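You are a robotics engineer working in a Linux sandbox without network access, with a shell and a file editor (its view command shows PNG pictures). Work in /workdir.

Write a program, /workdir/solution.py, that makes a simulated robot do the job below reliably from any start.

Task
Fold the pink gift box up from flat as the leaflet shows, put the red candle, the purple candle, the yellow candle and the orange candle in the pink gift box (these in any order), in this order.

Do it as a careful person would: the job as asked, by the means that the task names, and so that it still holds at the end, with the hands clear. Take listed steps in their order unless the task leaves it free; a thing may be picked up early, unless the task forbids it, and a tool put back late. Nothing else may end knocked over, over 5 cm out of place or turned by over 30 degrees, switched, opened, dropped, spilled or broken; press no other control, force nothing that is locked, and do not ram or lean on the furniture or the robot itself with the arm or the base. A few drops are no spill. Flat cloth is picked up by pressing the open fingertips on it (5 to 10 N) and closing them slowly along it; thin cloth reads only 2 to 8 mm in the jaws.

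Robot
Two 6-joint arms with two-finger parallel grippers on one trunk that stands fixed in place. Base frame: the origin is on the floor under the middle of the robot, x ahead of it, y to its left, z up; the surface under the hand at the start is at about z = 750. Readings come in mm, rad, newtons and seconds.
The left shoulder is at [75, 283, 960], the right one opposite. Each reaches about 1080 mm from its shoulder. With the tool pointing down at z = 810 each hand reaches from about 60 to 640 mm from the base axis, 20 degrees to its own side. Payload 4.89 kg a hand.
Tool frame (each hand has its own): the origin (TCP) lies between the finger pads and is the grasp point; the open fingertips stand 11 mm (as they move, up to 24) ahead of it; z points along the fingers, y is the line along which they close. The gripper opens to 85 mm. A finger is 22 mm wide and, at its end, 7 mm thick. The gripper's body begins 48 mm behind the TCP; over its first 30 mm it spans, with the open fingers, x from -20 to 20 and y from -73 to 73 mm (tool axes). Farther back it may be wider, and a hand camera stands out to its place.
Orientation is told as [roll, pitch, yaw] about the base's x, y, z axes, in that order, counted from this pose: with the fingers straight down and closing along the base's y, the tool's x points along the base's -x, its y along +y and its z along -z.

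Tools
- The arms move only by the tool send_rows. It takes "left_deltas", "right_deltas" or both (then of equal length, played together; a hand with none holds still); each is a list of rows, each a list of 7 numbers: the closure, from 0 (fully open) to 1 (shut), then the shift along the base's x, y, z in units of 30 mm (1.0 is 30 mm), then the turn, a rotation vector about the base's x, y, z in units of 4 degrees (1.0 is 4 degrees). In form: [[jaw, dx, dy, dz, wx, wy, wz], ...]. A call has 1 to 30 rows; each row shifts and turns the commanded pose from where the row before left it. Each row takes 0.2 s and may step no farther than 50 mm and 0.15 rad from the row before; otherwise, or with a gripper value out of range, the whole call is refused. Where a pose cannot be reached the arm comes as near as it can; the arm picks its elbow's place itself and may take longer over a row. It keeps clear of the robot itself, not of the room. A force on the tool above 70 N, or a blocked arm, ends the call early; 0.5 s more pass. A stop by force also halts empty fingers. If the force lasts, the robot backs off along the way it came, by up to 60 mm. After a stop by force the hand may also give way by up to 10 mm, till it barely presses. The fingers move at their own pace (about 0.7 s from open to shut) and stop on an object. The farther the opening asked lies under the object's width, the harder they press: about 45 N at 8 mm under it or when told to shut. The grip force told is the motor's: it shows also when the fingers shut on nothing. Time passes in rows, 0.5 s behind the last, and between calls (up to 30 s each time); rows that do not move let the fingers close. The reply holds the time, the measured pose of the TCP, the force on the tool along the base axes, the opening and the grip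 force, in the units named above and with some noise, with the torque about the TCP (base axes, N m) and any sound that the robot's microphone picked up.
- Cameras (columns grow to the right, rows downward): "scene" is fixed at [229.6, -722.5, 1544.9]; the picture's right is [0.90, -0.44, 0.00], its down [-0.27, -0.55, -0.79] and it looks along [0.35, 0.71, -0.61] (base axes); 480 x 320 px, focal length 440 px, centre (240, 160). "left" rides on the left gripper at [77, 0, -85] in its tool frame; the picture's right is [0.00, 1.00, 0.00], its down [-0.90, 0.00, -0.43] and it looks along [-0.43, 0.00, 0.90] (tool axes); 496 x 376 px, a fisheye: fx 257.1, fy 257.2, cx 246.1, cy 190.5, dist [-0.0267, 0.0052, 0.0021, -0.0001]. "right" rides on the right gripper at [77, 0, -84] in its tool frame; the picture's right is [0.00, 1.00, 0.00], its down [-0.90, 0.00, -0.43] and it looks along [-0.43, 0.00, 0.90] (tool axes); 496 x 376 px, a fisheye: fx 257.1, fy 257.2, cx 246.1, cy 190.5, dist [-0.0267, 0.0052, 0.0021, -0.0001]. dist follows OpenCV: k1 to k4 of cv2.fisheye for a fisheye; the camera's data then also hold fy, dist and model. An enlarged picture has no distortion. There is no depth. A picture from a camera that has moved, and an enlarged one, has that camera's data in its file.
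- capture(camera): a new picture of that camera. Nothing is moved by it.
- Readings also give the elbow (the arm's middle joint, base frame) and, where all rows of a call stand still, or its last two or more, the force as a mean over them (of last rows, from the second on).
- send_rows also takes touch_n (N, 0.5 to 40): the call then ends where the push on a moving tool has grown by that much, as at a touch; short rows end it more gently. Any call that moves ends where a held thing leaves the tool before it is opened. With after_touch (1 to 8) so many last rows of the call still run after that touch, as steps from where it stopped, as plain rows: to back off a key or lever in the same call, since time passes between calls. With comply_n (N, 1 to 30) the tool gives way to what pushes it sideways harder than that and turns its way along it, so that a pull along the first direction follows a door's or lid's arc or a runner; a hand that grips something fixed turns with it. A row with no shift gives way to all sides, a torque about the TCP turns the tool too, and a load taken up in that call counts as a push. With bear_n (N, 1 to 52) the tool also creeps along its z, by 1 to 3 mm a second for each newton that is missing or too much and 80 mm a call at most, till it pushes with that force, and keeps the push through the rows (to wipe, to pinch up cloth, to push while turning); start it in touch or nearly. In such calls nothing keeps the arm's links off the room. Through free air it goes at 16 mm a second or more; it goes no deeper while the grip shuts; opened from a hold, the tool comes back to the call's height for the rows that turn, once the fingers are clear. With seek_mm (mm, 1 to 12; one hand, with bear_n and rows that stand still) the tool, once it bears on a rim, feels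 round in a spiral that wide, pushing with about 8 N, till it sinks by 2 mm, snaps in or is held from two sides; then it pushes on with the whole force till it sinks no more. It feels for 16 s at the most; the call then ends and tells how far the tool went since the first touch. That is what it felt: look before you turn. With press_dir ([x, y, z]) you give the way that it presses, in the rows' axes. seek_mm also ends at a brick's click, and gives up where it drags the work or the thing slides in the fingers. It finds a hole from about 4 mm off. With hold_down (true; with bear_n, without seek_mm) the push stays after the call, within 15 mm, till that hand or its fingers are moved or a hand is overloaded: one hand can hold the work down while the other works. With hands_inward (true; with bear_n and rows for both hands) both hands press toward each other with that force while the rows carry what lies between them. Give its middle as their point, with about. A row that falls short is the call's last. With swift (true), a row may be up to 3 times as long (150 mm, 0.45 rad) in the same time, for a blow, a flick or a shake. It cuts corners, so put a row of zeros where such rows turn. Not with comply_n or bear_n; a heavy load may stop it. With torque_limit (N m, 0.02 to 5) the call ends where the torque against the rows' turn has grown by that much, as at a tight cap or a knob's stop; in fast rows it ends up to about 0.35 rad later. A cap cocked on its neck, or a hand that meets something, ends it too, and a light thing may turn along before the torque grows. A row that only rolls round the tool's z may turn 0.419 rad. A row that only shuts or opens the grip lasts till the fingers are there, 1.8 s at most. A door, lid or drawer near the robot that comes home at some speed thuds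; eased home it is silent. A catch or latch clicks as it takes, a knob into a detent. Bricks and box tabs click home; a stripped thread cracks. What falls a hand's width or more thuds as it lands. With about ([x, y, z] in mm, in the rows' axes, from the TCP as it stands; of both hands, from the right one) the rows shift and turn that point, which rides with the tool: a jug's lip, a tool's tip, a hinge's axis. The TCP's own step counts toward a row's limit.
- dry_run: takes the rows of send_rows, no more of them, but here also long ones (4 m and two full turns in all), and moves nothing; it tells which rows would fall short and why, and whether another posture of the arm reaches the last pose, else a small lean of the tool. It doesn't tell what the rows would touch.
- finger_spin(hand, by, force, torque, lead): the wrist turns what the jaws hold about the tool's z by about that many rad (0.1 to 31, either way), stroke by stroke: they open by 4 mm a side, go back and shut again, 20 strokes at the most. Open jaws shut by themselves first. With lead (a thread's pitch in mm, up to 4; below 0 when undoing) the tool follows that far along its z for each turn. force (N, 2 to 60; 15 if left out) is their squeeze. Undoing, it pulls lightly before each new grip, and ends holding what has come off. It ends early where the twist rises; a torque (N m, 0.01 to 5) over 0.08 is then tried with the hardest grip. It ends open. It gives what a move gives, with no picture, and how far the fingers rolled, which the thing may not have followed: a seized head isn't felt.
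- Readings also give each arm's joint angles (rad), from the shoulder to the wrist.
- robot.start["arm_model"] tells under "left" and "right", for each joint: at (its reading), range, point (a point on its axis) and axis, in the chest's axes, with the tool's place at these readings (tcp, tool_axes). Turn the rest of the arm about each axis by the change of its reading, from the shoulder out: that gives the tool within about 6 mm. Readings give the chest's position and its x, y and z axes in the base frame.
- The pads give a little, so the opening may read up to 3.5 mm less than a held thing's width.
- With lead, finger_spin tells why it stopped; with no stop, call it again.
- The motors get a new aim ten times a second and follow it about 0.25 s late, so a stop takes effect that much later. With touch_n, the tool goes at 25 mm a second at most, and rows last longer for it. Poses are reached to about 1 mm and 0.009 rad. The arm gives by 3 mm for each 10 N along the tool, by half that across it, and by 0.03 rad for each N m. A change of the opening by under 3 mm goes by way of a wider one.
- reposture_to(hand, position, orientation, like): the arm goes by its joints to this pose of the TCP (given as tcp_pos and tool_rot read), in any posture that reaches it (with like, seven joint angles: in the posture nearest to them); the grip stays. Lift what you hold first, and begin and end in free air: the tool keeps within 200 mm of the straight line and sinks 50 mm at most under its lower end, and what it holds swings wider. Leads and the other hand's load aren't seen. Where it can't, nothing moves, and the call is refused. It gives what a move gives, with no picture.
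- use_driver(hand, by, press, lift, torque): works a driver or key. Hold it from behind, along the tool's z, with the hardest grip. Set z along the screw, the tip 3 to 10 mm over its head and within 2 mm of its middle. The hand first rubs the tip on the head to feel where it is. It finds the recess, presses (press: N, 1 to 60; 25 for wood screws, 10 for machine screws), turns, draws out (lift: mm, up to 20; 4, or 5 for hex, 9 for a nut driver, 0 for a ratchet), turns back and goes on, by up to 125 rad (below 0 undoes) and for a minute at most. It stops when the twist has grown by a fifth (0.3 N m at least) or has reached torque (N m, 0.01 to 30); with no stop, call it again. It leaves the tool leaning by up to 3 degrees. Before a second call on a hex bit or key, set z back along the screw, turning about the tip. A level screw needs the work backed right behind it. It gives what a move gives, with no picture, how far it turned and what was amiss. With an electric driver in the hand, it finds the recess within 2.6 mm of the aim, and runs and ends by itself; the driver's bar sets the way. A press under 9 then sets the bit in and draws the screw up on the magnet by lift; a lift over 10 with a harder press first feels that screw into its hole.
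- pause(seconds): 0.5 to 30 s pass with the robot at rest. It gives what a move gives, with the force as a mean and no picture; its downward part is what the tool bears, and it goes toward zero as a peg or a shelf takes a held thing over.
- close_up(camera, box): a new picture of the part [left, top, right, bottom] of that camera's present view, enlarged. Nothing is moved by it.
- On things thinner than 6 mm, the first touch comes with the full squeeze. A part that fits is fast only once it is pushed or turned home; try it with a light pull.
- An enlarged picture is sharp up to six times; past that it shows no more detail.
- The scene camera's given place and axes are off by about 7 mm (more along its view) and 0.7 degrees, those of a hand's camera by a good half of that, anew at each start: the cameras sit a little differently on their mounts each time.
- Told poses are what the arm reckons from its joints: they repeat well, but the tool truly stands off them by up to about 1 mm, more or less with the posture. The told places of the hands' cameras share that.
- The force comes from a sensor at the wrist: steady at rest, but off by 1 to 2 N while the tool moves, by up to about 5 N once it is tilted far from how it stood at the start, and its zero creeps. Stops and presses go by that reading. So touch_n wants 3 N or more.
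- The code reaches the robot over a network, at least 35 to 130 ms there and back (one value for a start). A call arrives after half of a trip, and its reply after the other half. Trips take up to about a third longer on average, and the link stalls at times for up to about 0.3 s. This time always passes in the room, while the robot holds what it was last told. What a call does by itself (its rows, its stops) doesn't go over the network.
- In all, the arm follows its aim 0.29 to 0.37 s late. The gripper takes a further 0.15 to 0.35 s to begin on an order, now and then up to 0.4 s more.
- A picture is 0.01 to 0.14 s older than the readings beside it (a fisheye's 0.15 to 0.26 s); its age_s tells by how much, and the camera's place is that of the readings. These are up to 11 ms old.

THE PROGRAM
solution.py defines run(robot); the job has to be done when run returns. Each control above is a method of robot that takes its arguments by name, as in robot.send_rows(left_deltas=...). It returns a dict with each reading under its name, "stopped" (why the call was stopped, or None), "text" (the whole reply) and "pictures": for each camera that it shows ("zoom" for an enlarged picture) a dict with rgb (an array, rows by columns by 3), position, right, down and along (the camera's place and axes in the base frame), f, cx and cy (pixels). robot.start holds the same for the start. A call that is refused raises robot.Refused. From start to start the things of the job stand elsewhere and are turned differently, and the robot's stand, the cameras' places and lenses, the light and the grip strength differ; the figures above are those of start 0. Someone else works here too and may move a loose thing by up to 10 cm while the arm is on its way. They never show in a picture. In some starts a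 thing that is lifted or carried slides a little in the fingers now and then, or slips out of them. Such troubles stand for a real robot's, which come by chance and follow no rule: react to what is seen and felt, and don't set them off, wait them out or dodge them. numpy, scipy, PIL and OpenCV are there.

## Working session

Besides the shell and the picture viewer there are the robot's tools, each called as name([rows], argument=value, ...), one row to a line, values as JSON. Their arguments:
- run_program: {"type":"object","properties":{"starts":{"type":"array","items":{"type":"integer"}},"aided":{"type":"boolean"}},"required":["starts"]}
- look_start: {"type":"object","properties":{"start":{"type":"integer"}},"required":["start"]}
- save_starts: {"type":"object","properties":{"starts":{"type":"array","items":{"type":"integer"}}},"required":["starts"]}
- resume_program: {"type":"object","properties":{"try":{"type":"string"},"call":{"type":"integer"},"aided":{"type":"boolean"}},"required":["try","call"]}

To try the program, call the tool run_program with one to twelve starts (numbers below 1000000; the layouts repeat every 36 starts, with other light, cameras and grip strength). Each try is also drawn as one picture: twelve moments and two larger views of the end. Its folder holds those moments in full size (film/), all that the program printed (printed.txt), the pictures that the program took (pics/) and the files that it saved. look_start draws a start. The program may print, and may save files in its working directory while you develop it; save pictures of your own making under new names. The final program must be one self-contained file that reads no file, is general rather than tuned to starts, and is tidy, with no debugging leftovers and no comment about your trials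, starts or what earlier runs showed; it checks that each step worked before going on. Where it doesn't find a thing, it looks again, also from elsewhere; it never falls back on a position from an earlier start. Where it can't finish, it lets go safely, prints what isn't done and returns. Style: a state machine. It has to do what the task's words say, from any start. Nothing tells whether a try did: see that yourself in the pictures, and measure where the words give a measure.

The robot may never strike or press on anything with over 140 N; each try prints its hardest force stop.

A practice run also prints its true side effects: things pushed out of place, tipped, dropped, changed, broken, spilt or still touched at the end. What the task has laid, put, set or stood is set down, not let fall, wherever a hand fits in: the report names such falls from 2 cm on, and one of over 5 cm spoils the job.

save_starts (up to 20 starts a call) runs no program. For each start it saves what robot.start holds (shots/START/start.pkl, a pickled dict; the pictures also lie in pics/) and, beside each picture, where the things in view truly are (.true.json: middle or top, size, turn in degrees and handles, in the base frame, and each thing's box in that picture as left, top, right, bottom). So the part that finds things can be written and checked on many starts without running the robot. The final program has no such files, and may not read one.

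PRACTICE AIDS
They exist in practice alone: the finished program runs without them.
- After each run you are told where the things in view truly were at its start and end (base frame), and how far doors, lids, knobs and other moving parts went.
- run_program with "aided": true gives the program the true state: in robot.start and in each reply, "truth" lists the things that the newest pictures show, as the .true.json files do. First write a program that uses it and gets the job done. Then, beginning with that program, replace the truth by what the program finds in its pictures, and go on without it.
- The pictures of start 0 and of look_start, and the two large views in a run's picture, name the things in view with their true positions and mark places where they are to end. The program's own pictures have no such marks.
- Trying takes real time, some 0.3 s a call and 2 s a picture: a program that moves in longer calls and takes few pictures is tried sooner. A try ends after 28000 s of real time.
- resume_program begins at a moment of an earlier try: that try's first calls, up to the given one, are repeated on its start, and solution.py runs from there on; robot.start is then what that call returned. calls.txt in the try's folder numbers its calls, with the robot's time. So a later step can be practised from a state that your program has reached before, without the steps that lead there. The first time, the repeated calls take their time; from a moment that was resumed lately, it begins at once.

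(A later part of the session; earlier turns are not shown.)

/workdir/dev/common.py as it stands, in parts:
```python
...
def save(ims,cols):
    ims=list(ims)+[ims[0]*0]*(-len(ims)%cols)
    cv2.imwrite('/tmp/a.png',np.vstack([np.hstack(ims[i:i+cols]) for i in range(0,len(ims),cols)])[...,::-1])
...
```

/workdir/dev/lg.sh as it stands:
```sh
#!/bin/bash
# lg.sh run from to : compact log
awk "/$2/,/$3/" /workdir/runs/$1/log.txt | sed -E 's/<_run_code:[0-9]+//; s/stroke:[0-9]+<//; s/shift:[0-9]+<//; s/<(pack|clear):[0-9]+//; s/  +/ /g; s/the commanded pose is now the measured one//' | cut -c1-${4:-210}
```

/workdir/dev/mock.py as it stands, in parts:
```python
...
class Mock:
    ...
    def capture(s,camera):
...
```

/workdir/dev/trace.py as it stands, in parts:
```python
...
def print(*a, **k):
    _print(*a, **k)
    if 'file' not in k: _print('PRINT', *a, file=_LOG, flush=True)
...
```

run_program(starts=[110,111], aided=true)

```text
start 110: the program ran to its end; ended at 752 s after 310 calls; force stops 0; side effects: none; picture: runs/059_start110/film.png
truly, at the start (base frame, mm): pink gift box middle [822.0, -457.0, 751.0], turned -139.0 degrees; red candle middle [1006.0, -243.0, 769.0], turned 10.0 degrees; pink gift box inside top [825.0, -460.0, 753.0], turned -139.0 degrees; purple candle middle [867.0, -182.0, 769.0], turned -86.0 degrees; yellow candle middle [486.0, -486.0, 769.0], turned 11.0 degrees; orange candle middle [572.0, -563.0, 769.0], turned 92.0 degrees; green t-shirt middle [414.0, -801.0, 781.0], its own corners (two of the hem, then the upper outer ends) [[370.0, -805.0, 752.0], [419.0, -772.0, 751.0], [452.0, -718.0, 751.0], [406.0, -861.0, 751.0]], the middle of its top edge [473.0, -770.0, 769.0], 20% lying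 open; pink gift box right front ear middle [668.0, -469.0, 751.0], turned to 0.0 degrees (shut 90.0, open 0.0); pink gift box right inner wall middle [683.0, -577.0, 751.0], turned to 0.0 degrees (shut 90.0, open 0.0); pink gift box right wall top middle [705.0, -558.0, 751.0], turned to 0.0 degrees (shut 90.0, open 0.0); pink gift box right outer wall middle [727.0, -539.0, 751.0], turned to 0.0 degrees (shut 90.0, open 0.0)
truly, at the end (base frame, mm): pink gift box middle [728.0, -370.0, 751.0], turned 160.0 degrees; red candle middle [674.0, -352.0, 772.0], turned -28.0 degrees; pink gift box inside top [727.0, -374.0, 753.0], turned 160.0 degrees; purple candle middle [781.0, -389.0, 772.0], turned -105.0 degrees; yellow candle middle [739.0, -340.0, 772.0], turned 70.0 degrees; orange candle middle [717.0, -401.0, 772.0], turned 159.0 degrees; green t-shirt middle [414.0, -801.0, 781.0], its own corners (two of the hem, then the upper outer ends) [[370.0, -805.0, 752.0], [419.0, -772.0, 751.0], [452.0, -718.0, 751.0], [406.0, -861.0, 751.0]], the middle of its top edge [473.0, -770.0, 769.0], 20% lying open
truly, parts that move: pink gift box right front ear turns from 90 (shut) to 0 (open) degrees: 0 at the start, -46.5 to 142.2 on the way, 89.6 at the end; pink gift box right inner wall turns from 90 (shut) to 0 (open) degrees: 0 at the start, 0 to 107.7 on the way, 89.6 at the end; pink gift box right wall top turns from 90 (shut) to 0 (open) degrees: 0 at the start, -0.1 to 97.7 on the way, 89.7 at the end; pink gift box right outer wall turns from 90 (shut) to 0 (open) degrees: 0 at the start, 0 to 89.9 on the way, 89.4 at the end; pink gift box front wall turns from 90 (shut) to 0 (open) degrees: 0 at the start, 0 to 151.3 on the way, 89.6 at the end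; pink gift box back wall turns from 90 (shut) to 0 (open) degrees: 0 at the start, 0 to 149.4 on the way, 86.6 at the end; pink gift box left front ear turns from 90 (shut) to 0 (open) degrees: 0 at the start, -46.5 to 145.7 on the way, 89.6 at the end; pink gift box right back ear turns from 90 (shut) to 0 (open) degrees: 0 at the start, -38.9 to 142.8 on the way, 89.5 at the end
done
t 751.6 real 1362

start 111: the program ran to its end; ended at 664 s after 265 calls; force stops 0; side effects: none; picture: runs/059_start111/film.png
truly, at the start (base frame, mm): pink gift box middle [496.0, 197.0, 751.0], turned -110.0 degrees; red candle middle [525.0, 496.0, 769.0], turned -157.0 degrees; pink gift box inside top [500.0, 195.0, 753.0], turned -110.0 degrees; purple candle middle [725.0, 350.0, 769.0], turned 96.0 degrees; yellow candle middle [408.0, -153.0, 769.0], turned 86.0 degrees; orange candle middle [556.0, -116.0, 769.0], turned -178.0 degrees; pink gift box right back ear middle [541.0, 49.0, 751.0], turned to 0.0 degrees (shut 90.0, open 0.0); pink gift box right inner wall middle [434.0, 23.0, 751.0], turned to 0.0 degrees (shut 90.0, open 0.0); pink gift box right wall top middle [444.0, 51.0, 751.0], turned to 0.0 degrees (shut 90.0, open 0.0); green t-shirt middle [559.0, -324.0, 781.0], its own corners (two of the hem, then the upper outer ends) [[531.0, -358.0, 752.0], [542.0, -300.0, 751.0], [527.0, -238.0, 751.0], [596.0, -372.0, 751.0]], the middle of its top edge [579.0, -260.0, 769.0], 20% lying open; pink gift box right outer wall middle [454.0, 79.0, 751.0], turned to 0.0 degrees (shut 90.0, open 0.0); pink gift box left front ear middle [451.0, 345.0, 751.0], turned to 0.0 degrees (shut 90.0, open 0.0); pink gift box left inner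 wall middle [558.0, 370.0, 751.0], turned to 0.0 degrees (shut 90.0, open 0.0); pink gift box left wall top middle [548.0, 342.0, 751.0], turned to 0.0 degrees (shut 90.0, open 0.0); pink gift box left outer wall middle [538.0, 314.0, 751.0], turned to 0.0 degrees (shut 90.0, open 0.0); pink gift box back wall middle [584.0, 165.0, 751.0], turned to 0.0 degrees (shut 90.0, open 0.0)
truly, at the end (base frame, mm): pink gift box middle [485.0, 173.0, 751.0], turned 0.0 degrees; red candle middle [544.0, 178.0, 772.0], turned 127.0 degrees; pink gift box inside top [485.0, 177.0, 753.0], turned 0.0 degrees; purple candle middle [487.0, 205.0, 772.0], turned 21.0 degrees; yellow candle middle [430.0, 179.0, 772.0], turned 131.0 degrees; orange candle middle [485.0, 141.0, 772.0], turned 153.0 degrees; pink gift box left wall top middle [390.0, 174.0, 805.0], turned to 87.6 degrees (shut 90.0, open 0.0); pink gift box left back ear middle [390.0, 212.0, 779.0], turned to 89.5 degrees (shut 90.0, open 0.0); pink gift box left outer wall middle [386.0, 174.0, 778.0], turned to 89.4 degrees (shut 90.0, open 0.0); pink gift box left inner wall middle [393.0, 174.0, 779.0], turned to 91.6 degrees (shut 90.0, open 0.0); pink gift box back wall middle [485.0, 241.0, 778.0], turned to 86.1 degrees (shut 90.0, open 0.0); pink gift box front wall middle [484.0, 106.0, 778.0], turned to 89.6 degrees (shut 90.0, open 0.0); pink gift box right wall top middle [580.0, 172.0, 805.0], turned to 89.7 degrees (shut 90.0, open 0.0); pink gift box right inner wall middle [576.0, 172.0, 778.0], turned to 89.5 degrees (shut 90.0, open 0.0); pink gift box right back ear middle [580.0, 211.0, 779.0], turned to 89.5 degrees (shut 90.0, open 0.0); pink gift box right outer wall middle [583.0, 172.0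, 778.0], turned to 89.4 degrees (shut 90.0, open 0.0)
truly, parts that move: pink gift box right back ear turns from 90 (shut) to 0 (open) degrees: 0 at the start, -27.9 to 142.2 on the way, 89.5 at the end; pink gift box right inner wall turns from 90 (shut) to 0 (open) degrees: 0 at the start, 0 to 105.1 on the way, 89.5 at the end; pink gift box right wall top turns from 90 (shut) to 0 (open) degrees: 0 at the start, 0 to 99.2 on the way, 89.7 at the end; pink gift box right outer wall turns from 90 (shut) to 0 (open) degrees: 0 at the start, 0 to 90.2 on the way, 89.4 at the end; pink gift box left front ear turns from 90 (shut) to 0 (open) degrees: 0 at the start, -56 to 142.4 on the way, 89.6 at the end; pink gift box left inner wall turns from 90 (shut) to 0 (open) degrees: 0 at the start, 0 to 107.9 on the way, 91.6 at the end; pink gift box left wall top turns from 90 (shut) to 0 (open) degrees: 0 at the start, 0 to 97.9 on the way, 87.6 at the end; pink gift box left outer wall turns from 90 (shut) to 0 (open) degrees: 0 at the start, 0 to 89.9 on the way, 89.4 at the end
done
t 664.0 real 1183
```

```bash
cd /workdir && sed -n 134,166p runs/058_start110/calls.txt | awk '{printf "%s:%s(%s) ", $1,$2,substr($4,1,4)}'; echo; echo; sed -n 195,269p runs/058_start111/calls.txt | awk '{printf "%s:%s(%s) ", $1,$2,substr($4,1,4)}'; echo; head -3 runs/058_start111/calls.txt; ls runs/058_start111/pics | grep png | tr '\n' ' '; echo; for r in 059_start110 059_start111; do dev/lg.sh $r "STATE fold_flap" "STATE look" 190 | sed -E 's/ (b|f)w=[0-9]+//g; s/ [lr][bf]e=-?[0-9]+//g'; done
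```

```text
134:325.7(send) 135:325.8(capt) 136:332.6(send) 137:334.9(send) 138:336.9(send) 139:338.1(send) 140:340.3(send) 141:341.8(send) 142:346.5(send) 143:347.8(send) 144:349.5(send) 145:354.2(send) 146:358.7(send) 147:364.2(send) 148:365.7(send) 149:371.6(send) 150:377.3(send) 151:379.8(send) 152:381.9(send) 153:383.2(send) 154:385.7(send) 155:387.8(send) 156:389.5(send) 157:391.0(send) 158:392.5(send) 159:394.0(send) 160:395.1(send) 161:396.5(send) 162:399.8(send) 163:401.3(send) 164:402.8(send) 165:404.1(send) 166:405.4(send) 

195:510.6(send) 196:515.3(send) 197:519.8(send) 198:525.3(send) 199:526.8(send) 200:532.7(send) 201:538.4(send) 202:540.3(send) 203:542.8(send) 204:544.8(send) 205:546.5(send) 206:548.8(send) 207:551.3(send) 208:552.4(send) 209:554.9(send) 210:556.9(send) 211:558.4(send) 212:559.5(send) 213:562.0(send) 214:563.9(send) 215:565.6(send) 216:567.1(send) 217:568.3(send) 218:569.8(send) 219:573.1(send) 220:574.6(send) 221:575.9(send) 222:577.2(send) 223:580.5(send) 224:592.6(send) 225:599.8(send) 226:601.0(send) 227:603.5(send) 228:605.4(send) 229:606.9(send) 230:608.4(send) 231:609.6(send) 232:612.1(send) 233:613.8(send) 234:615.5(send) 235:617.0(send) 236:618.1(send) 237:619.6(send) 238:623.0(send) 239:625.1(send) 240:627.2(send) 241:628.7(send) 242:630.0(send) 243:633.3(send) 244:636.8(send) 245:638.5(send) 246:640.0(send) 247:641.5(send) 248:644.8(send) 249:646.9(send) 250:649.0(send) 251:650.5(send) 252:651.9(send) 253:655.2(send) 254:658.9(send) 255:660.6(send) 256:662.1(send) 257:663.7(send) 258:667.0(send) 259:669.1(send) 260:672.1(send) 261:673.7(send) 262:676.2(send) 263:676.3(capt) 264:684.0(send) 265:684.0(capt) 266:686.8(send) 267:689.7(send) 268:695.0(send) 269:700.2(send) 
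1 5.3 s send_rows
2 9.0 s send_rows
3 9.1 s capture
000_left.png 000_right.png 000_scene.png 004_left.png 007_left.png 009_left.png 020_left.png 045_left.png 051_left.png 061_left.png 085_left.png 089_left.png 092_left.png 095_left.png 106_left.png 109_left.png 118_left.png 127_left.png 157_left.png 187_left.png 191_left.png 193_left.png 202_left.png 210_left.png 224_left.png 308_left.png 310_left.png 
STATE fold_flap #153 t367
 #154 t373.3 travel:1279<lift_edge:1525<fold_flap:1614 W [-226.9 -0.4 104.6] [0. 0.1 0.3] w0.0 H [ 0.2 1.4 37.2] 
 #155 t375.6 lift_edge:1526<fold_flap:1614 W [-226.6 -0.6 30.7] [-0.2 -0.3 0.1] w0.0 H [ 0.2 -0.1 37.2] 
 #156 t377.7 lift_edge:1528<fold_flap:1614 W [-227.6 0.5 24.1] [ 0.9 -0.2 2.2] w0.0 H [ 0.5 -0.2 37. ] 
 #157 t378.8 lift_edge:1533<fold_flap:1614 W [-227.5 0.5 24.2] [-0.8 0.4 0.8] w0.0 H [ 0.5 -0. 37. ] 
 #158 t381.1 lift_edge:1534<fold_flap:1614 W [-219.6 0.8 24.3] [-1. -1.9 0.4] w0.0 H [ 0.5 0.1 37.1] 
 #159 t382.8 load:1198<lift_edge:1535 W [-219.5 0.8 24.5] [ 0.6 -6.3 0.1] w0.0 H [ 0.2 0.3 37.3] 
 #160 t384.3 load:1198<lift_edge:1535 W [-219.4 0.8 24.7] [-1.4 -7.8 -0.2] w0.0 H [ 0.2 0.5 37.2] 
 #161 t389.0 lift_edge:1541<fold_flap:1614 W [-201.6 0.7 67.9] [-1.3 -5.2 2.4] w0.0 H [ 0.1 0.2 37.1] riw=16 row=2 rwt=32 
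 #162 t390.2 lift_edge:1543<fold_flap:1614 W [-228.2 0.6 72.9] [-0. 0.5 -0.1] w0.0 H [-0.1 0.7 37.3] riw=2 rwt=12 
 #163 t391.9 fold_flap:1616 W [-225.4 0.1 27. ] [0.1 0.3 0.1] w0.0 H [ 0.1 0.5 37.2] riw=2 rwt=12 
 #164 t396.6 fold_flap:1618 W [-141.7 0.2 104.3] [ 0.7 -2.2 1. ] w0.0 H [-0.2 0.7 37.2] riw=15 row=41 rwt=47 
 #165 t401.1 fold_flap:1618 W [-88.8 0.7 108.5] [ 0. -1. 1.7] w0.0 H [-0. 0.9 37. ] riw=13 row=77 rwt=48 
 #166 t406.6 fold_flap:1619 W [-187.2 0.2 94. ] [ 0.1 -0.1 -0.3] w0.0 H [-0.2 0.9 37.1] riw=5 row=40 rwt=25 
 #167 t408.1 fold_flap:1622 W [-193.7 0.7 92.1] [ 0. -0.1 -0.2] w40.0 H [ 0.1 0.8 37.1] riw=5 row=40 rwt=25 
 #168 t414.0 fold_flap:1623 W [-109.9 -0.5 100.6] [-0.2 -0.9 0. ] w39.5 H [ 0.2 0.5 37.1] riw=7 row=89 rwt=33 
 #169 t420.4 fold_flap:1623 W [-85.7 -0.3 29.3] [ 0.4 2.2 -0.7] w30.8 H [ 0. 0.5 37.1] riw=60 row=89 rwt=98 
 #170 t423.4 lock:1600<fold_flap:1624 W [-94.6 -0.6 30.5] [-0.3 2.9 2.5] w9.2 H [ 0.2 0.2 36.7] riw=108 row=90 rwt=72 
 #171 t426.0 lock:1601<fold_flap:1624 W [-94.7 -0.7 30.1] [-0.5 -0.1 -0.1] w20.0 H [ 0.3 0.2 36.9] riw=102 row=90 rwt=77 
 #172 t427.6 lock:1602<fold_flap:1624 W [-94.4 -0.5 96. ] [-0.1 0.1 -0.7] w20.0 H [-0.3 0.5 37.4] riw=102 row=90 rwt=78 
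 #173 t429.1 lock:1603<fold_flap:1624 W [-92. -0.2 90.4] [-0. -0.1 -0. ] w0.0 H [-0.1 0.2 37.2] riw=101 row=90 rwt=78 
 #174 t432.4 lock:1604<fold_flap:1624 W [-92.3 -0.7 80.2] [-3.7 1.6 16.7] w0.0 H [ 1. -0.9 36.3] riw=96 row=90 rwt=84 click, click 
 #175 t433.9 load:1198<lock:1605 W [-92.1 -0.7 79.8] [-2.9 0.3 18.7] w0.0 H [ 1.1 -0.8 36.2] riw=91 row=90 rwt=88 
 #176 t435.4 load:1198<lock:1605 W [-91.6 -0.7 79.7] [ 0.6 0.3 20.1] w0.0 H [ 1. -0.8 36.3] riw=90 row=90 rwt=90 
 #177 t436.7 lock:1606<fold_flap:1624 W [-91.5 -0.4 104.3] [-0.4 -0.1 -0.6] w0.0 H [ 0. -0.1 37. ] riw=89 row=89 rwt=90 
 #178 t439.2 travel:1279<view:1317<view_box:1326 W [ 0.8 -47.4 253.2] [-0.4 0.3 0.1] w0.0 H [ 0.2 0.1 37.1] riw=89 row=89 rwt=90 
 candles p[ 43. -78.]e2 r[250. -85.]e2 y[ 38. -620.]e1 o[ 134. -672.]e2
 locate [-1, 1] [(-1, -1), (-1, 1)] [-1] [ 725.8 -368.9 90.7] ang [89.3 89.5] n 57 score 13381 err [-1.1 -0.2] 0.3 age 0 
 locate [-1, 1] [(-1, -1), (-1, 1)] [] [ 742.7 -277.2 91.5] ang [ 67.3 109. ] n 45 score 9000 err [-92.4 19. ] -0.5 age 0 
STATE look #179 t439
STATE fold_flap #214 t536
 #215 t541.5 travel:1279<lift_edge:1525<fold_flap:1614 W [228.4 0.9 105.8] [0.1 0.2 0.2] w0.0 H [-1.7 1. 37.9] riw=90 row=89 rwt=90 
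 #216 t543.8 lift_edge:1526<fold_flap:1614 W [228.5 0.6 30.7] [ 0.2 0.1 -0.5] w0.0 H [-1.1 1.1 37.7] riw=90 row=89 rwt=90 
 #217 t545.9 lift_edge:1528<fold_flap:1614 W [227.6 0.4 24.2] [0.4 0.7 2.3] w0.0 H [-0.6 0.7 37.7] riw=90 row=89 rwt=90 
 #218 t547.0 lift_edge:1533<fold_flap:1614 W [226.9 0.1 24.4] [-0.4 -0.3 0.7] w0.0 H [-0.6 0.7 37.9] riw=90 row=89 rwt=90 
 #219 t549.3 lift_edge:1534<fold_flap:1614 W [220.3 0.6 24.8] [ 3.1 -1.4 0.4] w0.0 H [-0.8 0.9 37.7] riw=90 row=89 rwt=90 
 #220 t550.8 load:1198<lift_edge:1535 W [220.1 0.5 25.3] [ 8.6 -1.3 0.2] w0.0 H [-1. 1. 37.9] riw=90 row=89 rwt=90 
 #221 t552.3 load:1198<lift_edge:1535 W [219.9 0.6 25.1] [ 7.8 -3.4 0.1] w0.0 H [-1.1 1.3 37.8] riw=90 row=89 rwt=90 
 #222 t557.0 lift_edge:1541<fold_flap:1614 W [202.1 0.6 68.3] [ 4.5 -2.3 2. ] w0.0 H [-1.1 1.5 37.7] liw=15 low=2 lwt=32 riw=90 row=89 rwt=90 
 #223 t558.3 lift_edge:1543<fold_flap:1614 W [229.3 0.8 73.4] [-0.3 0.1 0.1] w0.0 H [-1.3 1.5 37.9] lwt=12 riw=90 row=89 rwt=90 
 #224 t560.0 fold_flap:1616 W [225.1 0.9 27.2] [-0. 0.3 0.3] w0.0 H [-1.1 1.5 37.7] lwt=12 riw=90 row=89 rwt=90 
 #225 t564.7 fold_flap:1618 W [141.7 -0.1 104.7] [ 2.1 -1.1 0.9] w0.0 H [-1.2 1.3 37.7] liw=11 low=42 lwt=50 riw=90 row=89 rwt=90 
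 #226 t569.1 fold_flap:1618 W [ 88.5 0.1 108.1] [ 0.5 -1.2 1.7] w0.0 H [-0.9 1.8 37.6] liw=10 low=79 lwt=51 riw=90 row=89 rwt=90 
 #227 t574.6 fold_flap:1619 W [187.6 0.2 93.6] [-0.4 -0.2 -0.5] w0.0 H [-1.3 1.8 37.4] low=40 lwt=26 riw=90 row=89 rwt=90 
 #228 t576.1 fold_flap:1622 W [194.2 -0.2 91.9] [-0.2 -0.5 -0.1] w40.0 H [-1.4 1.6 37.8] low=41 lwt=27 riw=90 row=89 rwt=90 
 #229 t582.0 fold_flap:1623 W [111.3 0.6 100.6] [ 0.8 -1. 0.4] w40.0 H [-0.8 1. 37.3] liw=4 low=88 lwt=35 riw=90 row=89 rwt=90 
 #230 t587.7 fold_flap:1623 W [87.3 0.8 29.4] [-1.9 -0.6 2. ] w31.2 H [-0.6 1.3 37.5] liw=59 low=90 lwt=99 riw=90 row=89 rwt=90 
 #231 t595.8 lock:1600<fold_flap:1624 W [95.7 1. 31.9] [-4.4 0.1 4.8] w9.2 H [-0.3 0.8 37.2] liw=109 low=90 lwt=72 riw=90 row=89 rwt=90 
 #232 t597.9 lock:1601<fold_flap:1624 W [95.6 1.1 29.7] [-0.4 -0.2 -0.4] w20.5 H [-0.7 1.1 37.4] liw=103 low=90 lwt=76 riw=90 row=89 rwt=90 
 #233 t599.4 lock:1602<fold_flap:1624 W [96.3 0.5 96.6] [-0.8 -0.6 -0.6] w20.5 H [-0.3 1. 37.1] liw=103 low=90 lwt=76 riw=90 row=89 rwt=90 
 #234 t600.9 lock:1603<fold_flap:1624 W [92.8 0.6 90.1] [-0.1 -0.2 0.3] w0.0 H [-0.7 0.8 37.4] liw=103 low=90 lwt=76 riw=90 row=89 rwt=90 
 #235 t604.2 lock:1604<fold_flap:1624 W [93.2 0.7 80.6] [-2.8 -0.7 15.4] w0.0 H [ 0.5 -0.1 36.6] liw=98 low=90 lwt=81 riw=90 row=89 rwt=90 click, clic
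 #236 t605.9 load:1198<lock:1605 W [93.1 0.6 80.2] [-1.6 0.4 18. ] w0.0 H [ 0.7 -0.4 36.5] liw=94 low=90 lwt=85 riw=90 row=89 rwt=90 
 #237 t607.4 load:1198<lock:1605 W [93.1 0.6 79.9] [-2.3 0.4 20.3] w0.0 H [ 0.9 -0.6 36.5] liw=92 low=89 lwt=88 riw=90 row=89 rwt=90 
 #238 t608.7 lock:1606<fold_flap:1624 W [ 93.4 0.4 104.4] [-0.3 -0.2 -0.6] w0.0 H [-0.6 1.1 37.3] liw=92 low=89 lwt=88 riw=90 row=89 rwt=90 
 #239 t611.2 travel:1279<view:1317<view_box:1326 W [ 0.2 48.1 253.6] [-0.8 -0.1 -0.3] w0.0 H [ 0.1 0.3 36.9] liw=92 low=89 lwt=88 riw=90 row=89 rwt=90
 candles p[ 44. -78.]e1 r[249. -87.]e2 y[ 36. -617.]e2 o[ 133. -675.]e2
 locate [-1, 1] [(-1, -1), (-1, 1), (1, -1), (1, 1)] [-1, 1] [ 728.3 -370.9 -19.3] ang [92.5 90.9] n 60 score 11372 err [0.7 0.2] -0.7 age 0 
 locate failed 24
STATE look #240 t611
STATE fold_flap #108 t280
 #109 t284.8 load:1198<brace:1490 W [ 23.9 -90.6 253.4] [-0.2 -0.1 -0.1] w0.0 H [-2.1 -1.1 37.6] 
 #110 t288.1 travel:1279<lift_edge:1525<fold_flap:1614 W [227.9 0.7 103.9] [-0.2 -0.4 -0.2] w0.0 H [-2.5 -1.7 38.5] 
 #111 t290.4 lift_edge:1526<fold_flap:1614 W [227.9 0.7 29.9] [ 0. -0.3 -0.1] w0.0 H [-2.2 -1.2 37.8] 
 #112 t292.6 lift_edge:1528<fold_flap:1614 W [227.9 -0.6 24. ] [-0.7 0.1 2.5] w0.0 H [-1.8 -1.2 37.5] 
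 #113 t293.7 lift_edge:1533<fold_flap:1614 W [227.5 -0.3 24.4] [-0.1 0.1 0.1] w0.0 H [-1.9 -1.4 37.6] 
 #114 t296.0 lift_edge:1534<fold_flap:1614 W [219.1 -1.1 24. ] [0. 0.8 0.2] w0.0 H [-1.6 -1.3 37.9] 
 #115 t297.7 load:1198<lift_edge:1535 W [218.8 -0.8 24.3] [5. 5. 0.2] w0.0 H [-1.7 -1.3 38.1] 
 #116 t299.2 load:1198<lift_edge:1535 W [218.8 -0.9 24.1] [2.2 6.7 0.2] w0.0 H [-1.6 -1.4 38.1] 
 #117 t300.7 load:1198<lift_edge:1535 W [218.8 -0.9 24.9] [4.4 7.2 0.2] w0.0 H [-1.7 -1.6 38.2] 
 #118 t305.4 lift_edge:1541<fold_flap:1614 W [201.4 -0.9 67.8] [2.3 5. 2.2] w0.0 H [-1.8 -1.6 38. ] liw=15 lwt=32 
 #119 t306.8 lift_edge:1543<fold_flap:1614 W [228.3 -0.8 72.8] [-0.3 0.1 0. ] w0.0 H [-2.3 -1.7 38.2] lwt=11 
 #120 t308.5 fold_flap:1616 W [225.3 -0.8 26.6] [-0.3 -0.1 0.1] w0.0 H [-2.4 -1.6 37.8] lwt=11 
 #121 t313.2 fold_flap:1618 W [141.8 -0.2 105. ] [0.8 2.3 1.9] w0.0 H [-2.1 -1.1 37.7] liw=15 low=41 lwt=46 
 #122 t317.7 fold_flap:1618 W [ 88.7 0.1 109.1] [0.1 1.1 1.8] w0.0 H [-2.6 -1.3 37.9] liw=13 low=77 lwt=48 
 #123 t323.2 fold_flap:1619 W [187.5 -0.4 94.7] [ 0.1 -0.2 0.3] w0.0 H [-1.9 -1. 37.7] liw=4 low=39 lwt=25 
 #124 t324.7 fold_flap:1622 W [194.4 -0.6 92.5] [-0. 0.3 0.2] w40.0 H [-1.8 -1.3 37.6] liw=4 low=39 lwt=25 
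 #125 t330.6 fold_flap:1623 W [109.6 -0.6 101.2] [0.6 1.4 0.3] w39.5 H [-1.5 -1.1 37.8] liw=7 low=88 lwt=34 
 #126 t336.4 fold_flap:1623 W [86.3 -0.5 30.2] [-1.7 -0.6 1.9] w31.5 H [-1.9 -1. 37.4] liw=59 low=89 lwt=98 
 #127 t339.5 lock:1600<fold_flap:1624 W [94.4 -0.5 31.5] [-3.6 -3. 4.6] w9.2 H [-1.1 -0.7 37.2] liw=108 low=90 lwt=72 
 #128 t342.1 lock:1601<fold_flap:1624 W [94.3 -0.8 30.5] [0.1 0. 0.3] w20.5 H [-1.1 -0.9 37.5] liw=102 low=90 lwt=77 
 #129 t343.6 lock:1602<fold_flap:1624 W [94.6 -0.7 96.4] [0.1 0.5 0. ] w20.5 H [-1. -0.7 37.7] liw=102 low=90 lwt=78 
 #130 t345.1 lock:1603<fold_flap:1624 W [91.8 -0.6 90.4] [0.1 0.3 0. ] w0.0 H [-1.3 -0.6 37.7] liw=101 low=90 lwt=78 
 #131 t348.4 lock:1604<fold_flap:1624 W [91.2 -0.7 79.8] [-6.1 0.7 19. ] w0.0 H [-0.6 -0.4 37.1] liw=92 low=89 lwt=87 click, click 
 #132 t350.1 load:1198<lock:1605 W [91.1 -0.6 79.7] [-0.7 -0.2 18.4] w0.0 H [-0.8 -0.3 37.2] liw=92 low=89 lwt=88 
 #133 t351.4 lock:1606<fold_flap:1624 W [ 91.8 -0.3 104.7] [ 0.2 0.4 -0.1] w0.0 H [-1.2 -0.9 37.4] liw=92 low=89 lwt=88 
 #134 t354.0 travel:1279<view:1317<view_box:1326 W [ 24.2 -91. 254.9] [-0.1 0.2 0.3] w0.0 H [-1.2 -0.7 37.2] liw=92 low=89 lwt=88 
 candles p[ 377. -220.]e2 r[176. -74.]e1 y[ 60. -727.]e4 o[ 207. -687.]e1
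 locate [-1, 1] [(1, -1), (1, 1)] [1] [486.5 175.8 60.1] ang [88.8 90. ] n 41 score 11005 err [-1.1 2.3] -0.1 age 0 
 locate [-1, 1] [(1, -1), (1, 1)] [] [448.3 87.6 60. ] ang [ 76.1 101.6] n 40 score 8519 err [94.4 13.3] -0.0 age 0 
STATE look #135 t354
STATE fold_flap #168 t447
 #169 t450.5 load:1198<brace:1490 W [ -0.3 47.1 254.5] [-0.4 -0. -0.1] w0.0 H [-0. -1.8 37.8] liw=92 low=89 lwt=88 
 #170 t453.8 travel:1279<lift_edge:1525<fold_flap:1614 W [-228.1 0.6 104.1] [-0.4 0.1 0.4] w0.0 H [-0.1 -1.5 38.1] liw=92 low=89 lwt=88 
 #171 t456.1 lift_edge:1526<fold_flap:1614 W [-228. 0.8 31. ] [-0.4 0.1 0.1] w0.0 H [-0. -1.9 38.1] liw=92 low=89 lwt=88 
 #172 t458.4 lift_edge:1528<fold_flap:1614 W [-227.2 -0.4 24. ] [-0.1 0.4 3.9] w0.0 H [ 0.2 -1.9 37.8] liw=92 low=89 lwt=88 
 #173 t459.5 lift_edge:1533<fold_flap:1614 W [-227. -0.3 24. ] [1.3 0.4 2.1] w0.0 H [-0.1 -1.8 37.7] liw=92 low=89 lwt=88 
 #174 t461.8 lift_edge:1534<fold_flap:1614 W [-218.9 -0.8 24.1] [0.6 0.3 0.6] w0.0 H [ 0.2 -1.7 37.9] liw=92 low=89 lwt=88 
 #175 t463.5 load:1198<lift_edge:1535 W [-218.8 -0.8 24.9] [6.8 1.5 0. ] w0.0 H [-0.1 -1.9 38.1] liw=92 low=89 lwt=88 
 #176 t465.1 load:1198<lift_edge:1535 W [-218.7 -0.9 24.9] [ 7.8 -0.8 0.2] w0.0 H [-0.2 -1.7 38.2] liw=92 low=89 lwt=88 
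 #177 t469.8 lift_edge:1541<fold_flap:1614 W [-201.3 -1. 68.1] [5.7 0.1 2.4] w0.0 H [-0.1 -1.6 38.3] liw=92 low=89 lwt=88 riw=15 row=3 rwt=30 
 #178 t471.1 lift_edge:1543<fold_flap:1614 W [-227.9 -0.9 73.3] [0.2 0.2 0.3] w0.0 H [-0.3 -1.3 38.3] liw=92 low=89 lwt=88 riw=2 rwt=11 
 #179 t472.8 fold_flap:1616 W [-225.1 -0.4 26.6] [ 0.1 0. -0. ] w0.0 H [-0.4 -1.4 38.1] liw=92 low=89 lwt=88 riw=2 rwt=11 
 #180 t477.5 fold_flap:1618 W [-141.1 0.3 104.1] [2.5 0.4 1.4] w0.0 H [-0.7 -1.4 38. ] liw=92 low=89 lwt=88 riw=15 row=38 rwt=51 
 #181 t482.0 fold_flap:1618 W [-88.5 1.1 108.3] [1. 0.6 1.7] w0.0 H [-0.3 -1.2 37.6] liw=92 low=89 lwt=88 riw=13 row=74 rwt=53 
 #182 t487.5 fold_flap:1619 W [-186.6 1.7 93.4] [0.2 0.1 0.4] w0.0 H [-0.8 -0.8 37.8] liw=92 low=89 lwt=88 riw=4 row=38 rwt=28 
 #183 t489.0 fold_flap:1622 W [-193.7 1.5 92.4] [-0. 0.2 0.3] w40.0 H [-0.8 -0.6 37.9] liw=92 low=89 lwt=88 riw=4 row=38 rwt=28 
 #184 t494.9 fold_flap:1623 W [-110.2 2.1 100.8] [1.1 0.2 1.9] w39.5 H [-1.1 -0.8 37.6] liw=92 low=89 lwt=88 riw=6 row=86 rwt=38 
 #185 t500.7 fold_flap:1623 W [-85.8 2. 30.2] [-2.1 -0.3 3.1] w32.0 H [-0.7 -0.8 37.8] liw=92 low=89 lwt=88 riw=58 row=90 rwt=99 
 #186 t504.0 lock:1600<fold_flap:1624 W [-93.9 2. 31.8] [-3.7 1.4 6.2] w9.2 H [-0.2 -0.6 37.4] liw=92 low=89 lwt=88 riw=105 row=90 rwt=75 
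 #187 t506.6 lock:1601<fold_flap:1624 W [-94.4 1.9 30.1] [-0.1 0.3 0.1] w20.5 H [-0.1 -0.4 37.7] liw=92 low=89 lwt=88 riw=101 row=90 rwt=78 
 #188 t508.1 lock:1602<fold_flap:1624 W [-94.4 1.6 95.8] [-0.2 -0.1 0.2] w20.5 H [ 0.1 -0.5 37.3] liw=92 low=89 lwt=88 riw=100 row=90 rwt=79 
 #189 t509.6 lock:1603<fold_flap:1624 W [-91.4 1.7 90.2] [-0. -0.3 0.3] w0.0 H [-0.3 -0.6 37.7] liw=92 low=89 lwt=88 riw=100 row=90 rwt=79 
 #190 t512.9 lock:1604<fold_flap:1624 W [-92. 1.6 79.8] [-4.3 2.1 19.7] w0.0 H [ 0.8 -0.3 37. ] liw=92 low=89 lwt=88 riw=92 row=89 rwt=87 click, click
 #191 t514.4 load:1198<lock:1605 W [-91.8 1.6 79.8] [-0.4 0. 18. ] w0.0 H [ 0.6 -0.2 37.2] liw=92 low=89 lwt=88 riw=91 row=90 rwt=88 
 #192 t515.9 load:1198<lock:1605 W [-91.7 1.6 79.6] [-0.5 -0.1 19.8] w0.0 H [ 0.5 -0.2 37.2] liw=92 low=89 lwt=88 riw=90 row=90 rwt=90 
 #193 t517.2 lock:1606<fold_flap:1624 W [-91.7 1.5 103.9] [ 0.2 -0.2 0.5] w0.0 H [ 0.6 -0.1 37.5] liw=92 low=89 lwt=88 riw=90 row=89 rwt=90 
 #194 t519.8 travel:1279<view:1317<view_box:1326 W [ 0.4 -45.2 253.2] [-0.4 0.1 0.3] w0.0 H [ 0.2 -0.3 37.6] liw=92 low=89 lwt=88 riw=90 row=89 rwt=90
 candles p[ 378. -218.]e4 r[176. -75.]e2 y[ 60. -727.]e4 o[ 208. -688.]e3
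 locate [-1, 1] [(-1, -1), (-1, 1), (1, -1), (1, 1)] [-1, 1] [486.5 172.2 179.5] ang [94.5 87.8] n 70 score 11725 err [ 0.5 -1.8] 0.5 age 0 
 locate [-1, 1] [(-1, -1), (-1, 1), (1, -1), (1, 1)] [1] [395.1 174.3 177.3] ang [93.3 88.1] n 31 score 10293 err [-90.8 -4. ] 2.7 age 0 
STATE look #195 t520
```

```bash
cd /workdir && cat > solution.py <<'E'
import numpy as np
def run(robot):
    r = robot.start
    print('clock', r['clock'], 'stopped', r.get('stopped'), 'heard', r.get('heard'))
    for h in ('left', 'right'):
        print(h, r[h + '_tcp_pos'], np.round(np.degrees(r[h + '_tool_rot']), 1), r[h + '_ft_force'], r[h + '_gripper_width'])
    T = {}
    for rep in (r, robot.capture(camera='left'), robot.capture(camera='right'), robot.capture(camera='scene')):
        for t in rep.get('truth') or []: T[t['name']] = t
    print(' '.join('%s=%g' % (''.join(w[0] for w in n.split()[3:]), round(t['now'])) for n, t in sorted(T.items()) if 'now' in t))
    print(T['pink gift box']['centre'], T['pink gift box']['yaw'])
E
```

```text
(no output)
```

resume_program(try="058_start110", call=146, aided=true)

```text
start 110: the program ran to its end; ended at 359 s after 3 calls; force stops 0; side effects: gift box is still touched; gift box right inner is still touched; picture: runs/060_start110/film.png
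truly, at the start (base frame, mm): pink gift box middle [822.0, -457.0, 751.0], turned -139.0 degrees; red candle middle [1006.0, -243.0, 769.0], turned 10.0 degrees; pink gift box inside top [825.0, -460.0, 753.0], turned -139.0 degrees; purple candle middle [867.0, -182.0, 769.0], turned -86.0 degrees; yellow candle middle [486.0, -486.0, 769.0], turned 11.0 degrees; orange candle middle [572.0, -563.0, 769.0], turned 92.0 degrees; green t-shirt middle [414.0, -801.0, 781.0], its own corners (two of the hem, then the upper outer ends) [[370.0, -805.0, 752.0], [419.0, -772.0, 751.0], [452.0, -718.0, 751.0], [406.0, -861.0, 751.0]], the middle of its top edge [473.0, -770.0, 769.0], 20% lying open; pink gift box right front ear middle [668.0, -469.0, 751.0], turned to 0.0 degrees (shut 90.0, open 0.0); pink gift box right inner wall middle [683.0, -577.0, 751.0], turned to 0.0 degrees (shut 90.0, open 0.0); pink gift box right wall top middle [705.0, -558.0, 751.0], turned to 0.0 degrees (shut 90.0, open 0.0); pink gift box right outer wall middle [727.0, -539.0, 751.0], turned to 0.0 degrees (shut 90.0, open 0.0)
truly, at the end (base frame, mm): pink gift box middle [745.0, -352.0, 751.0], turned -91.0 degrees; red candle middle [1006.0, -243.0, 769.0], turned 10.0 degrees; pink gift box inside top [749.0, -352.0, 753.0], turned -91.0 degrees; purple candle middle [846.0, -114.0, 769.0], turned -71.0 degrees; yellow candle middle [486.0, -486.0, 769.0], turned 11.0 degrees; orange candle middle [572.0, -563.0, 769.0], turned 92.0 degrees; pink gift box right inner wall middle [744.0, -437.0, 826.0], turned to 13.4 degrees (shut 90.0, open 0.0); pink gift box right wall top middle [744.0, -459.0, 806.0], turned to 46.8 degrees (shut 90.0, open 0.0); pink gift box front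 wall middle [677.0, -352.0, 778.0], turned to 86.7 degrees (shut 90.0, open 0.0); pink gift box right outer wall middle [744.0, -456.0, 778.0], turned to 79.0 degrees (shut 90.0, open 0.0); pink gift box back wall middle [814.0, -353.0, 778.0], turned to 85.0 degrees (shut 90.0, open 0.0); pink gift box right front ear middle [705.0, -448.0, 778.0], turned to 88.3 degrees (shut 90.0, open 0.0); pink gift box right back ear middle [783.0, -449.0, 779.0], turned to 88.0 degrees (shut 90.0, open 0.0); pink gift box left outer wall middle [746.0, -227.0, 752.0], turned to 0.1 degrees (shut 90.0, open 0.0); pink gift box left front ear middle [666.0, -230.0, 776.0], turned to -24.0 degrees (shut 90.0, open 0.0); pink gift box left back ear middle [822.0, -230.0, 776.0], turned to -13.9 degrees (shut 90.0, open 0.0)
truly, parts that move: pink gift box right front ear turns from 90 (shut) to 0 (open) degrees: 0 at the start, -48.8 to 143.1 on the way, 88.3 at the end; pink gift box right inner wall turns from 90 (shut) to 0 (open) degrees: 0 at the start, 0 to 15.4 on the way, 13.4 at the end; pink gift box right wall top turns from 90 (shut) to 0 (open) degrees: 0 at the start, 0 to 46.9 on the way, 46.8 at the end; pink gift box right outer wall turns from 90 (shut) to 0 (open) degrees: 0 at the start, 0 to 79 on the way, 79 at the end; pink gift box front wall turns from 90 (shut) to 0 (open) degrees: 0 at the start, 0 to 151.9 on the way, 86.7 at the end; pink gift box back wall turns from 90 (shut) to 0 (open) degrees: 0 at the start, 0 to 147.7 on the way, 85 at the end; pink gift box left front ear turns from 90 (shut) to 0 (open) degrees: 0 at the start, -48.8 to 0.1 on the way, -24 at the end; pink gift box right back ear turns from 90 (shut) to 0 (open) degrees: 0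 at the start, -31.5 to 142.9 on the way, 88 at the end
clock 358.7 stopped None heard None
left [741.0, -311.6, 779.1] [  1.  -28.3 -75.9] [-0.5, -0.5, 36.4] 0.0
right [742.4, -440.4, 858.3] [ 0.2  0.  89.6] [0.8, -0.6, 1.6] 0.0
bw=85 fw=87 lbe=-14 lfe=-24 low=0 rbe=88 rfe=88 riw=13 row=79 rwt=47
[745.0, -352.0, 751.0] -91.0
```

resume_program(try="058_start110", call=150, aided=true)

```text
start 110: the program ran to its end; ended at 378 s after 3 calls; force stops 0; side effects: gift box is still touched; gift box right side is still touched; gift box right inner is still touched; picture: runs/061_start110/film.png
truly, at the start (base frame, mm): pink gift box middle [822.0, -457.0, 751.0], turned -139.0 degrees; red candle middle [1006.0, -243.0, 769.0], turned 10.0 degrees; pink gift box inside top [825.0, -460.0, 753.0], turned -139.0 degrees; purple candle middle [867.0, -182.0, 769.0], turned -86.0 degrees; yellow candle middle [486.0, -486.0, 769.0], turned 11.0 degrees; orange candle middle [572.0, -563.0, 769.0], turned 92.0 degrees; green t-shirt middle [414.0, -801.0, 781.0], its own corners (two of the hem, then the upper outer ends) [[370.0, -805.0, 752.0], [419.0, -772.0, 751.0], [452.0, -718.0, 751.0], [406.0, -861.0, 751.0]], the middle of its top edge [473.0, -770.0, 769.0], 20% lying open; pink gift box right front ear middle [668.0, -469.0, 751.0], turned to 0.0 degrees (shut 90.0, open 0.0); pink gift box right inner wall middle [683.0, -577.0, 751.0], turned to 0.0 degrees (shut 90.0, open 0.0); pink gift box right wall top middle [705.0, -558.0, 751.0], turned to 0.0 degrees (shut 90.0, open 0.0); pink gift box right outer wall middle [727.0, -539.0, 751.0], turned to 0.0 degrees (shut 90.0, open 0.0)
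truly, at the end (base frame, mm): pink gift box middle [745.0, -352.0, 751.0], turned -91.0 degrees; red candle middle [1006.0, -243.0, 769.0], turned 10.0 degrees; pink gift box inside top [749.0, -353.0, 753.0], turned -91.0 degrees; yellow candle middle [486.0, -486.0, 769.0], turned 11.0 degrees; orange candle middle [572.0, -563.0, 769.0], turned 92.0 degrees; pink gift box right inner wall middle [744.0, -435.0, 779.0], turned to 60.1 degrees (shut 90.0, open 0.0); pink gift box right wall top middle [744.0, -448.0, 804.0], turned to 98.9 degrees (shut 90.0, open 0.0); pink gift box right outer wall middle [744.0, -451.0, 778.0], turned to 89.0 degrees (shut 90.0, open 0.0); pink gift box right front ear middle [705.0, -447.0, 779.0], turned to 89.5 degrees (shut 90.0, open 0.0); pink gift box front wall middle [677.0, -352.0, 778.0], turned to 86.1 degrees (shut 90.0, open 0.0); pink gift box back wall middle [813.0, -353.0, 778.0], turned to 86.1 degrees (shut 90.0, open 0.0); pink gift box left outer wall middle [746.0, -227.0, 752.0], turned to 0.1 degrees (shut 90.0, open 0.0); pink gift box left front ear middle [666.0, -230.0, 776.0], turned to -24.0 degrees (shut 90.0, open 0.0); pink gift box left back ear middle [821.0, -230.0, 776.0], turned to -13.9 degrees (shut 90.0, open 0.0); pink gift box left wall top middle [746.0, -198.0, 752.0], turned to -0.0 degrees (shut 90.0, open 0.0); pink gift box left inner wall middle [747.0, -168.0, 752.0], turned to -0.0 degrees (shut 90.0, open 0.0)
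truly, parts that move: pink gift box right front ear turns from 90 (shut) to 0 (open) degrees: 0 at the start, 0 to 89.6 on the way, 89.5 at the end; pink gift box right inner wall turns from 90 (shut) to 0 (open) degrees: 0 at the start, 0 to 60.1 on the way, 60.1 at the end; pink gift box right wall top turns from 90 (shut) to 0 (open) degrees: 0 at the start, 0 to 98.9 on the way, 98.9 at the end; pink gift box right outer wall turns from 90 (shut) to 0 (open) degrees: 0 at the start, 0 to 90 on the way, 89 at the end; pink gift box front wall turns from 90 (shut) to 0 (open) degrees: 86.7 at the start, 85.6 to 86.7 on the way, 86.1 at the end; pink gift box back wall turns from 90 (shut) to 0 (open) degrees: 85 at the start, 83.9 to 86.1 on the way, 86.1 at the end; pink gift box right back ear turns from 90 (shut) to 0 (open) degrees: 88 at the start, 83.6 to 89.6 on the way, 89.5 at the end; pink gift box left outer wall turns from 90 (shut) to 0 (open) degrees: 0.1 at the start, 0.1 to 0.1 on the way, 0.1 at the end
clock 377.3 stopped None heard None
left [740.9, -311.6, 779.1] [  1.2 -28.5 -75.9] [2.4, -2.3, 35.0] 0.0
right [742.1, -436.0, 793.2] [ 0.1 -0.6 -0.3] [-7.2, 5.2, 32.9] 40.5
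bw=86 fw=86 lbe=-14 lfe=-24 liw=0 low=0 lwt=0 rbe=90 rfe=90 riw=60 row=89 rwt=99
[745.0, -352.0, 751.0] -91.0
```

resume_program(try="058_start111", call=201, aided=true)

```text
start 111: the program ran to its end; ended at 539 s after 3 calls; force stops 0; side effects: gift box is still touched; gift box right side is still touched; gift box right inner is still touched; picture: runs/062_start111/film.png
truly, at the start (base frame, mm): pink gift box middle [496.0, 197.0, 751.0], turned -110.0 degrees; red candle middle [525.0, 496.0, 769.0], turned -157.0 degrees; pink gift box inside top [500.0, 195.0, 753.0], turned -110.0 degrees; purple candle middle [725.0, 350.0, 769.0], turned 96.0 degrees; yellow candle middle [408.0, -153.0, 769.0], turned 86.0 degrees; orange candle middle [556.0, -116.0, 769.0], turned -178.0 degrees; pink gift box right back ear middle [541.0, 49.0, 751.0], turned to 0.0 degrees (shut 90.0, open 0.0); pink gift box right inner wall middle [434.0, 23.0, 751.0], turned to 0.0 degrees (shut 90.0, open 0.0); pink gift box right wall top middle [444.0, 51.0, 751.0], turned to 0.0 degrees (shut 90.0, open 0.0); green t-shirt middle [559.0, -324.0, 781.0], its own corners (two of the hem, then the upper outer ends) [[531.0, -358.0, 752.0], [542.0, -300.0, 751.0], [527.0, -238.0, 751.0], [596.0, -372.0, 751.0]], the middle of its top edge [579.0, -260.0, 769.0], 20% lying open; pink gift box right outer wall middle [454.0, 79.0, 751.0], turned to 0.0 degrees (shut 90.0, open 0.0); pink gift box left front ear middle [451.0, 345.0, 751.0], turned to 0.0 degrees (shut 90.0, open 0.0); pink gift box left inner wall middle [558.0, 370.0, 751.0], turned to 0.0 degrees (shut 90.0, open 0.0); pink gift box left wall top middle [548.0, 342.0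, 751.0], turned to 0.0 degrees (shut 90.0, open 0.0); pink gift box left outer wall middle [538.0, 314.0, 751.0], turned to 0.0 degrees (shut 90.0, open 0.0); pink gift box back wall middle [584.0, 165.0, 751.0], turned to 0.0 degrees (shut 90.0, open 0.0)
truly, at the end (base frame, mm): pink gift box middle [504.0, 176.0, 751.0], turned 110.0 degrees; red candle middle [525.0, 496.0, 769.0], turned -157.0 degrees; pink gift box inside top [500.0, 174.0, 753.0], turned 110.0 degrees; purple candle middle [746.0, 51.0, 769.0], turned 66.0 degrees; yellow candle middle [408.0, -153.0, 769.0], turned 86.0 degrees; pink gift box right inner wall middle [475.0, 253.0, 779.0], turned to 60.8 degrees (shut 90.0, open 0.0); pink gift box right outer wall middle [469.0, 268.0, 778.0], turned to 88.8 degrees (shut 90.0, open 0.0); pink gift box right wall top middle [470.0, 265.0, 804.0], turned to 98.5 degrees (shut 90.0, open 0.0); pink gift box right back ear middle [434.0, 251.0, 779.0], turned to 89.5 degrees (shut 90.0, open 0.0); pink gift box left inner wall middle [535.0, 90.0, 778.0], turned to 89.8 degrees (shut 90.0, open 0.0); pink gift box front wall middle [566.0, 199.0, 778.0], turned to 89.3 degrees (shut 90.0, open 0.0); pink gift box left outer wall middle [538.0, 83.0, 778.0], turned to 89.4 degrees (shut 90.0, open 0.0); pink gift box left wall top middle [537.0, 86.0, 805.0], turned to 89.4 degrees (shut 90.0, open 0.0); pink gift box back wall middle [440.0, 152.0, 778.0], turned to 86.1 degrees (shut 90.0, open 0.0); pink gift box left back ear middle [500.0, 73.0, 779.0], turned to 89.5 degrees (shut 90.0, open 0.0); leaflet middle [891.0, 303.0, 883.0], turned -83.0 degrees
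truly, parts that move: pink gift box right back ear turns from 90 (shut) to 0 (open) degrees: 0 at the start, -27.9 to 142.3 on the way, 89.5 at the end; pink gift box right inner wall turns from 90 (shut) to 0 (open) degrees: 0 at the start, 0 to 60.8 on the way, 60.8 at the end; pink gift box right wall top turns from 90 (shut) to 0 (open) degrees: 0 at the start, 0 to 98.6 on the way, 98.5 at the end; pink gift box right outer wall turns from 90 (shut) to 0 (open) degrees: 0 at the start, 0 to 90.5 on the way, 88.8 at the end; pink gift box left front ear turns from 90 (shut) to 0 (open) degrees: 0 at the start, -57.3 to 142.2 on the way, 89.6 at the end; pink gift box left inner wall turns from 90 (shut) to 0 (open) degrees: 0 at the start, 0 to 106.9 on the way, 89.8 at the end; pink gift box left wall top turns from 90 (shut) to 0 (open) degrees: 0 at the start, 0 to 99.1 on the way, 89.4 at the end; pink gift box left outer wall turns from 90 (shut) to 0 (open) degrees: 0 at the start, 0 to 90.2 on the way, 89.4 at the end
clock 538.4 stopped None heard None
left [476.3, 253.9, 788.1] [-0.5 -0.3 20.2] [1.9, -10.9, 20.9] 42.0
right [513.8, 152.3, 778.0] [ -1.  -20.6 110.7] [0.4, 0.5, 36.5] 0.0
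bw=86 fw=89 lbe=90 liw=90 low=89 lwt=89 rbe=90 rfe=90 riw=61 row=89 rwt=98
[504.0, 176.0, 751.0] 110.0
```

```bash
cd /workdir && ls runs/061_start110/pics runs/062_start111/pics runs/061_start110/film; python - <<'E'
from PIL import Image
import glob
a=[Image.open(sorted(glob.glob('runs/061_start110/pics/*right.png'))[-1]),Image.open(sorted(glob.glob('runs/062_start111/pics/*left.png'))[-1])]
b=Image.new('RGB',(1500,1150))
for i,m in enumerate(a):
    b.paste(m.crop((96,60,396,376)).resize((750,790),Image.LANCZOS),(750*i,0))
s=[Image.open(sorted(glob.glob('runs/061_start110/pics/*left.png'))[-1]),Image.open(sorted(glob.glob('runs/062_start111/pics/*right.png'))[-1])]
for i,m in enumerate(s): b.paste(m,(750*i,790))
b.save('/tmp/v.png')
E
```

```text
runs/061_start110/film:
00_354s.png
01_354s.png
02_377s.png
03_377s.png
04_377s.png
05_377s.png
06_378s.png
07_378s.png
08_378s.png
09_378s.png
10_378s.png
11_378s.png

runs/061_start110/pics:
189_left.json
189_left.png
190_right.json
190_right.png
191_scene.json
191_scene.png

runs/062_start111/pics:
244_left.json
244_left.png
245_right.json
245_right.png
246_scene.json
246_scene.png
```

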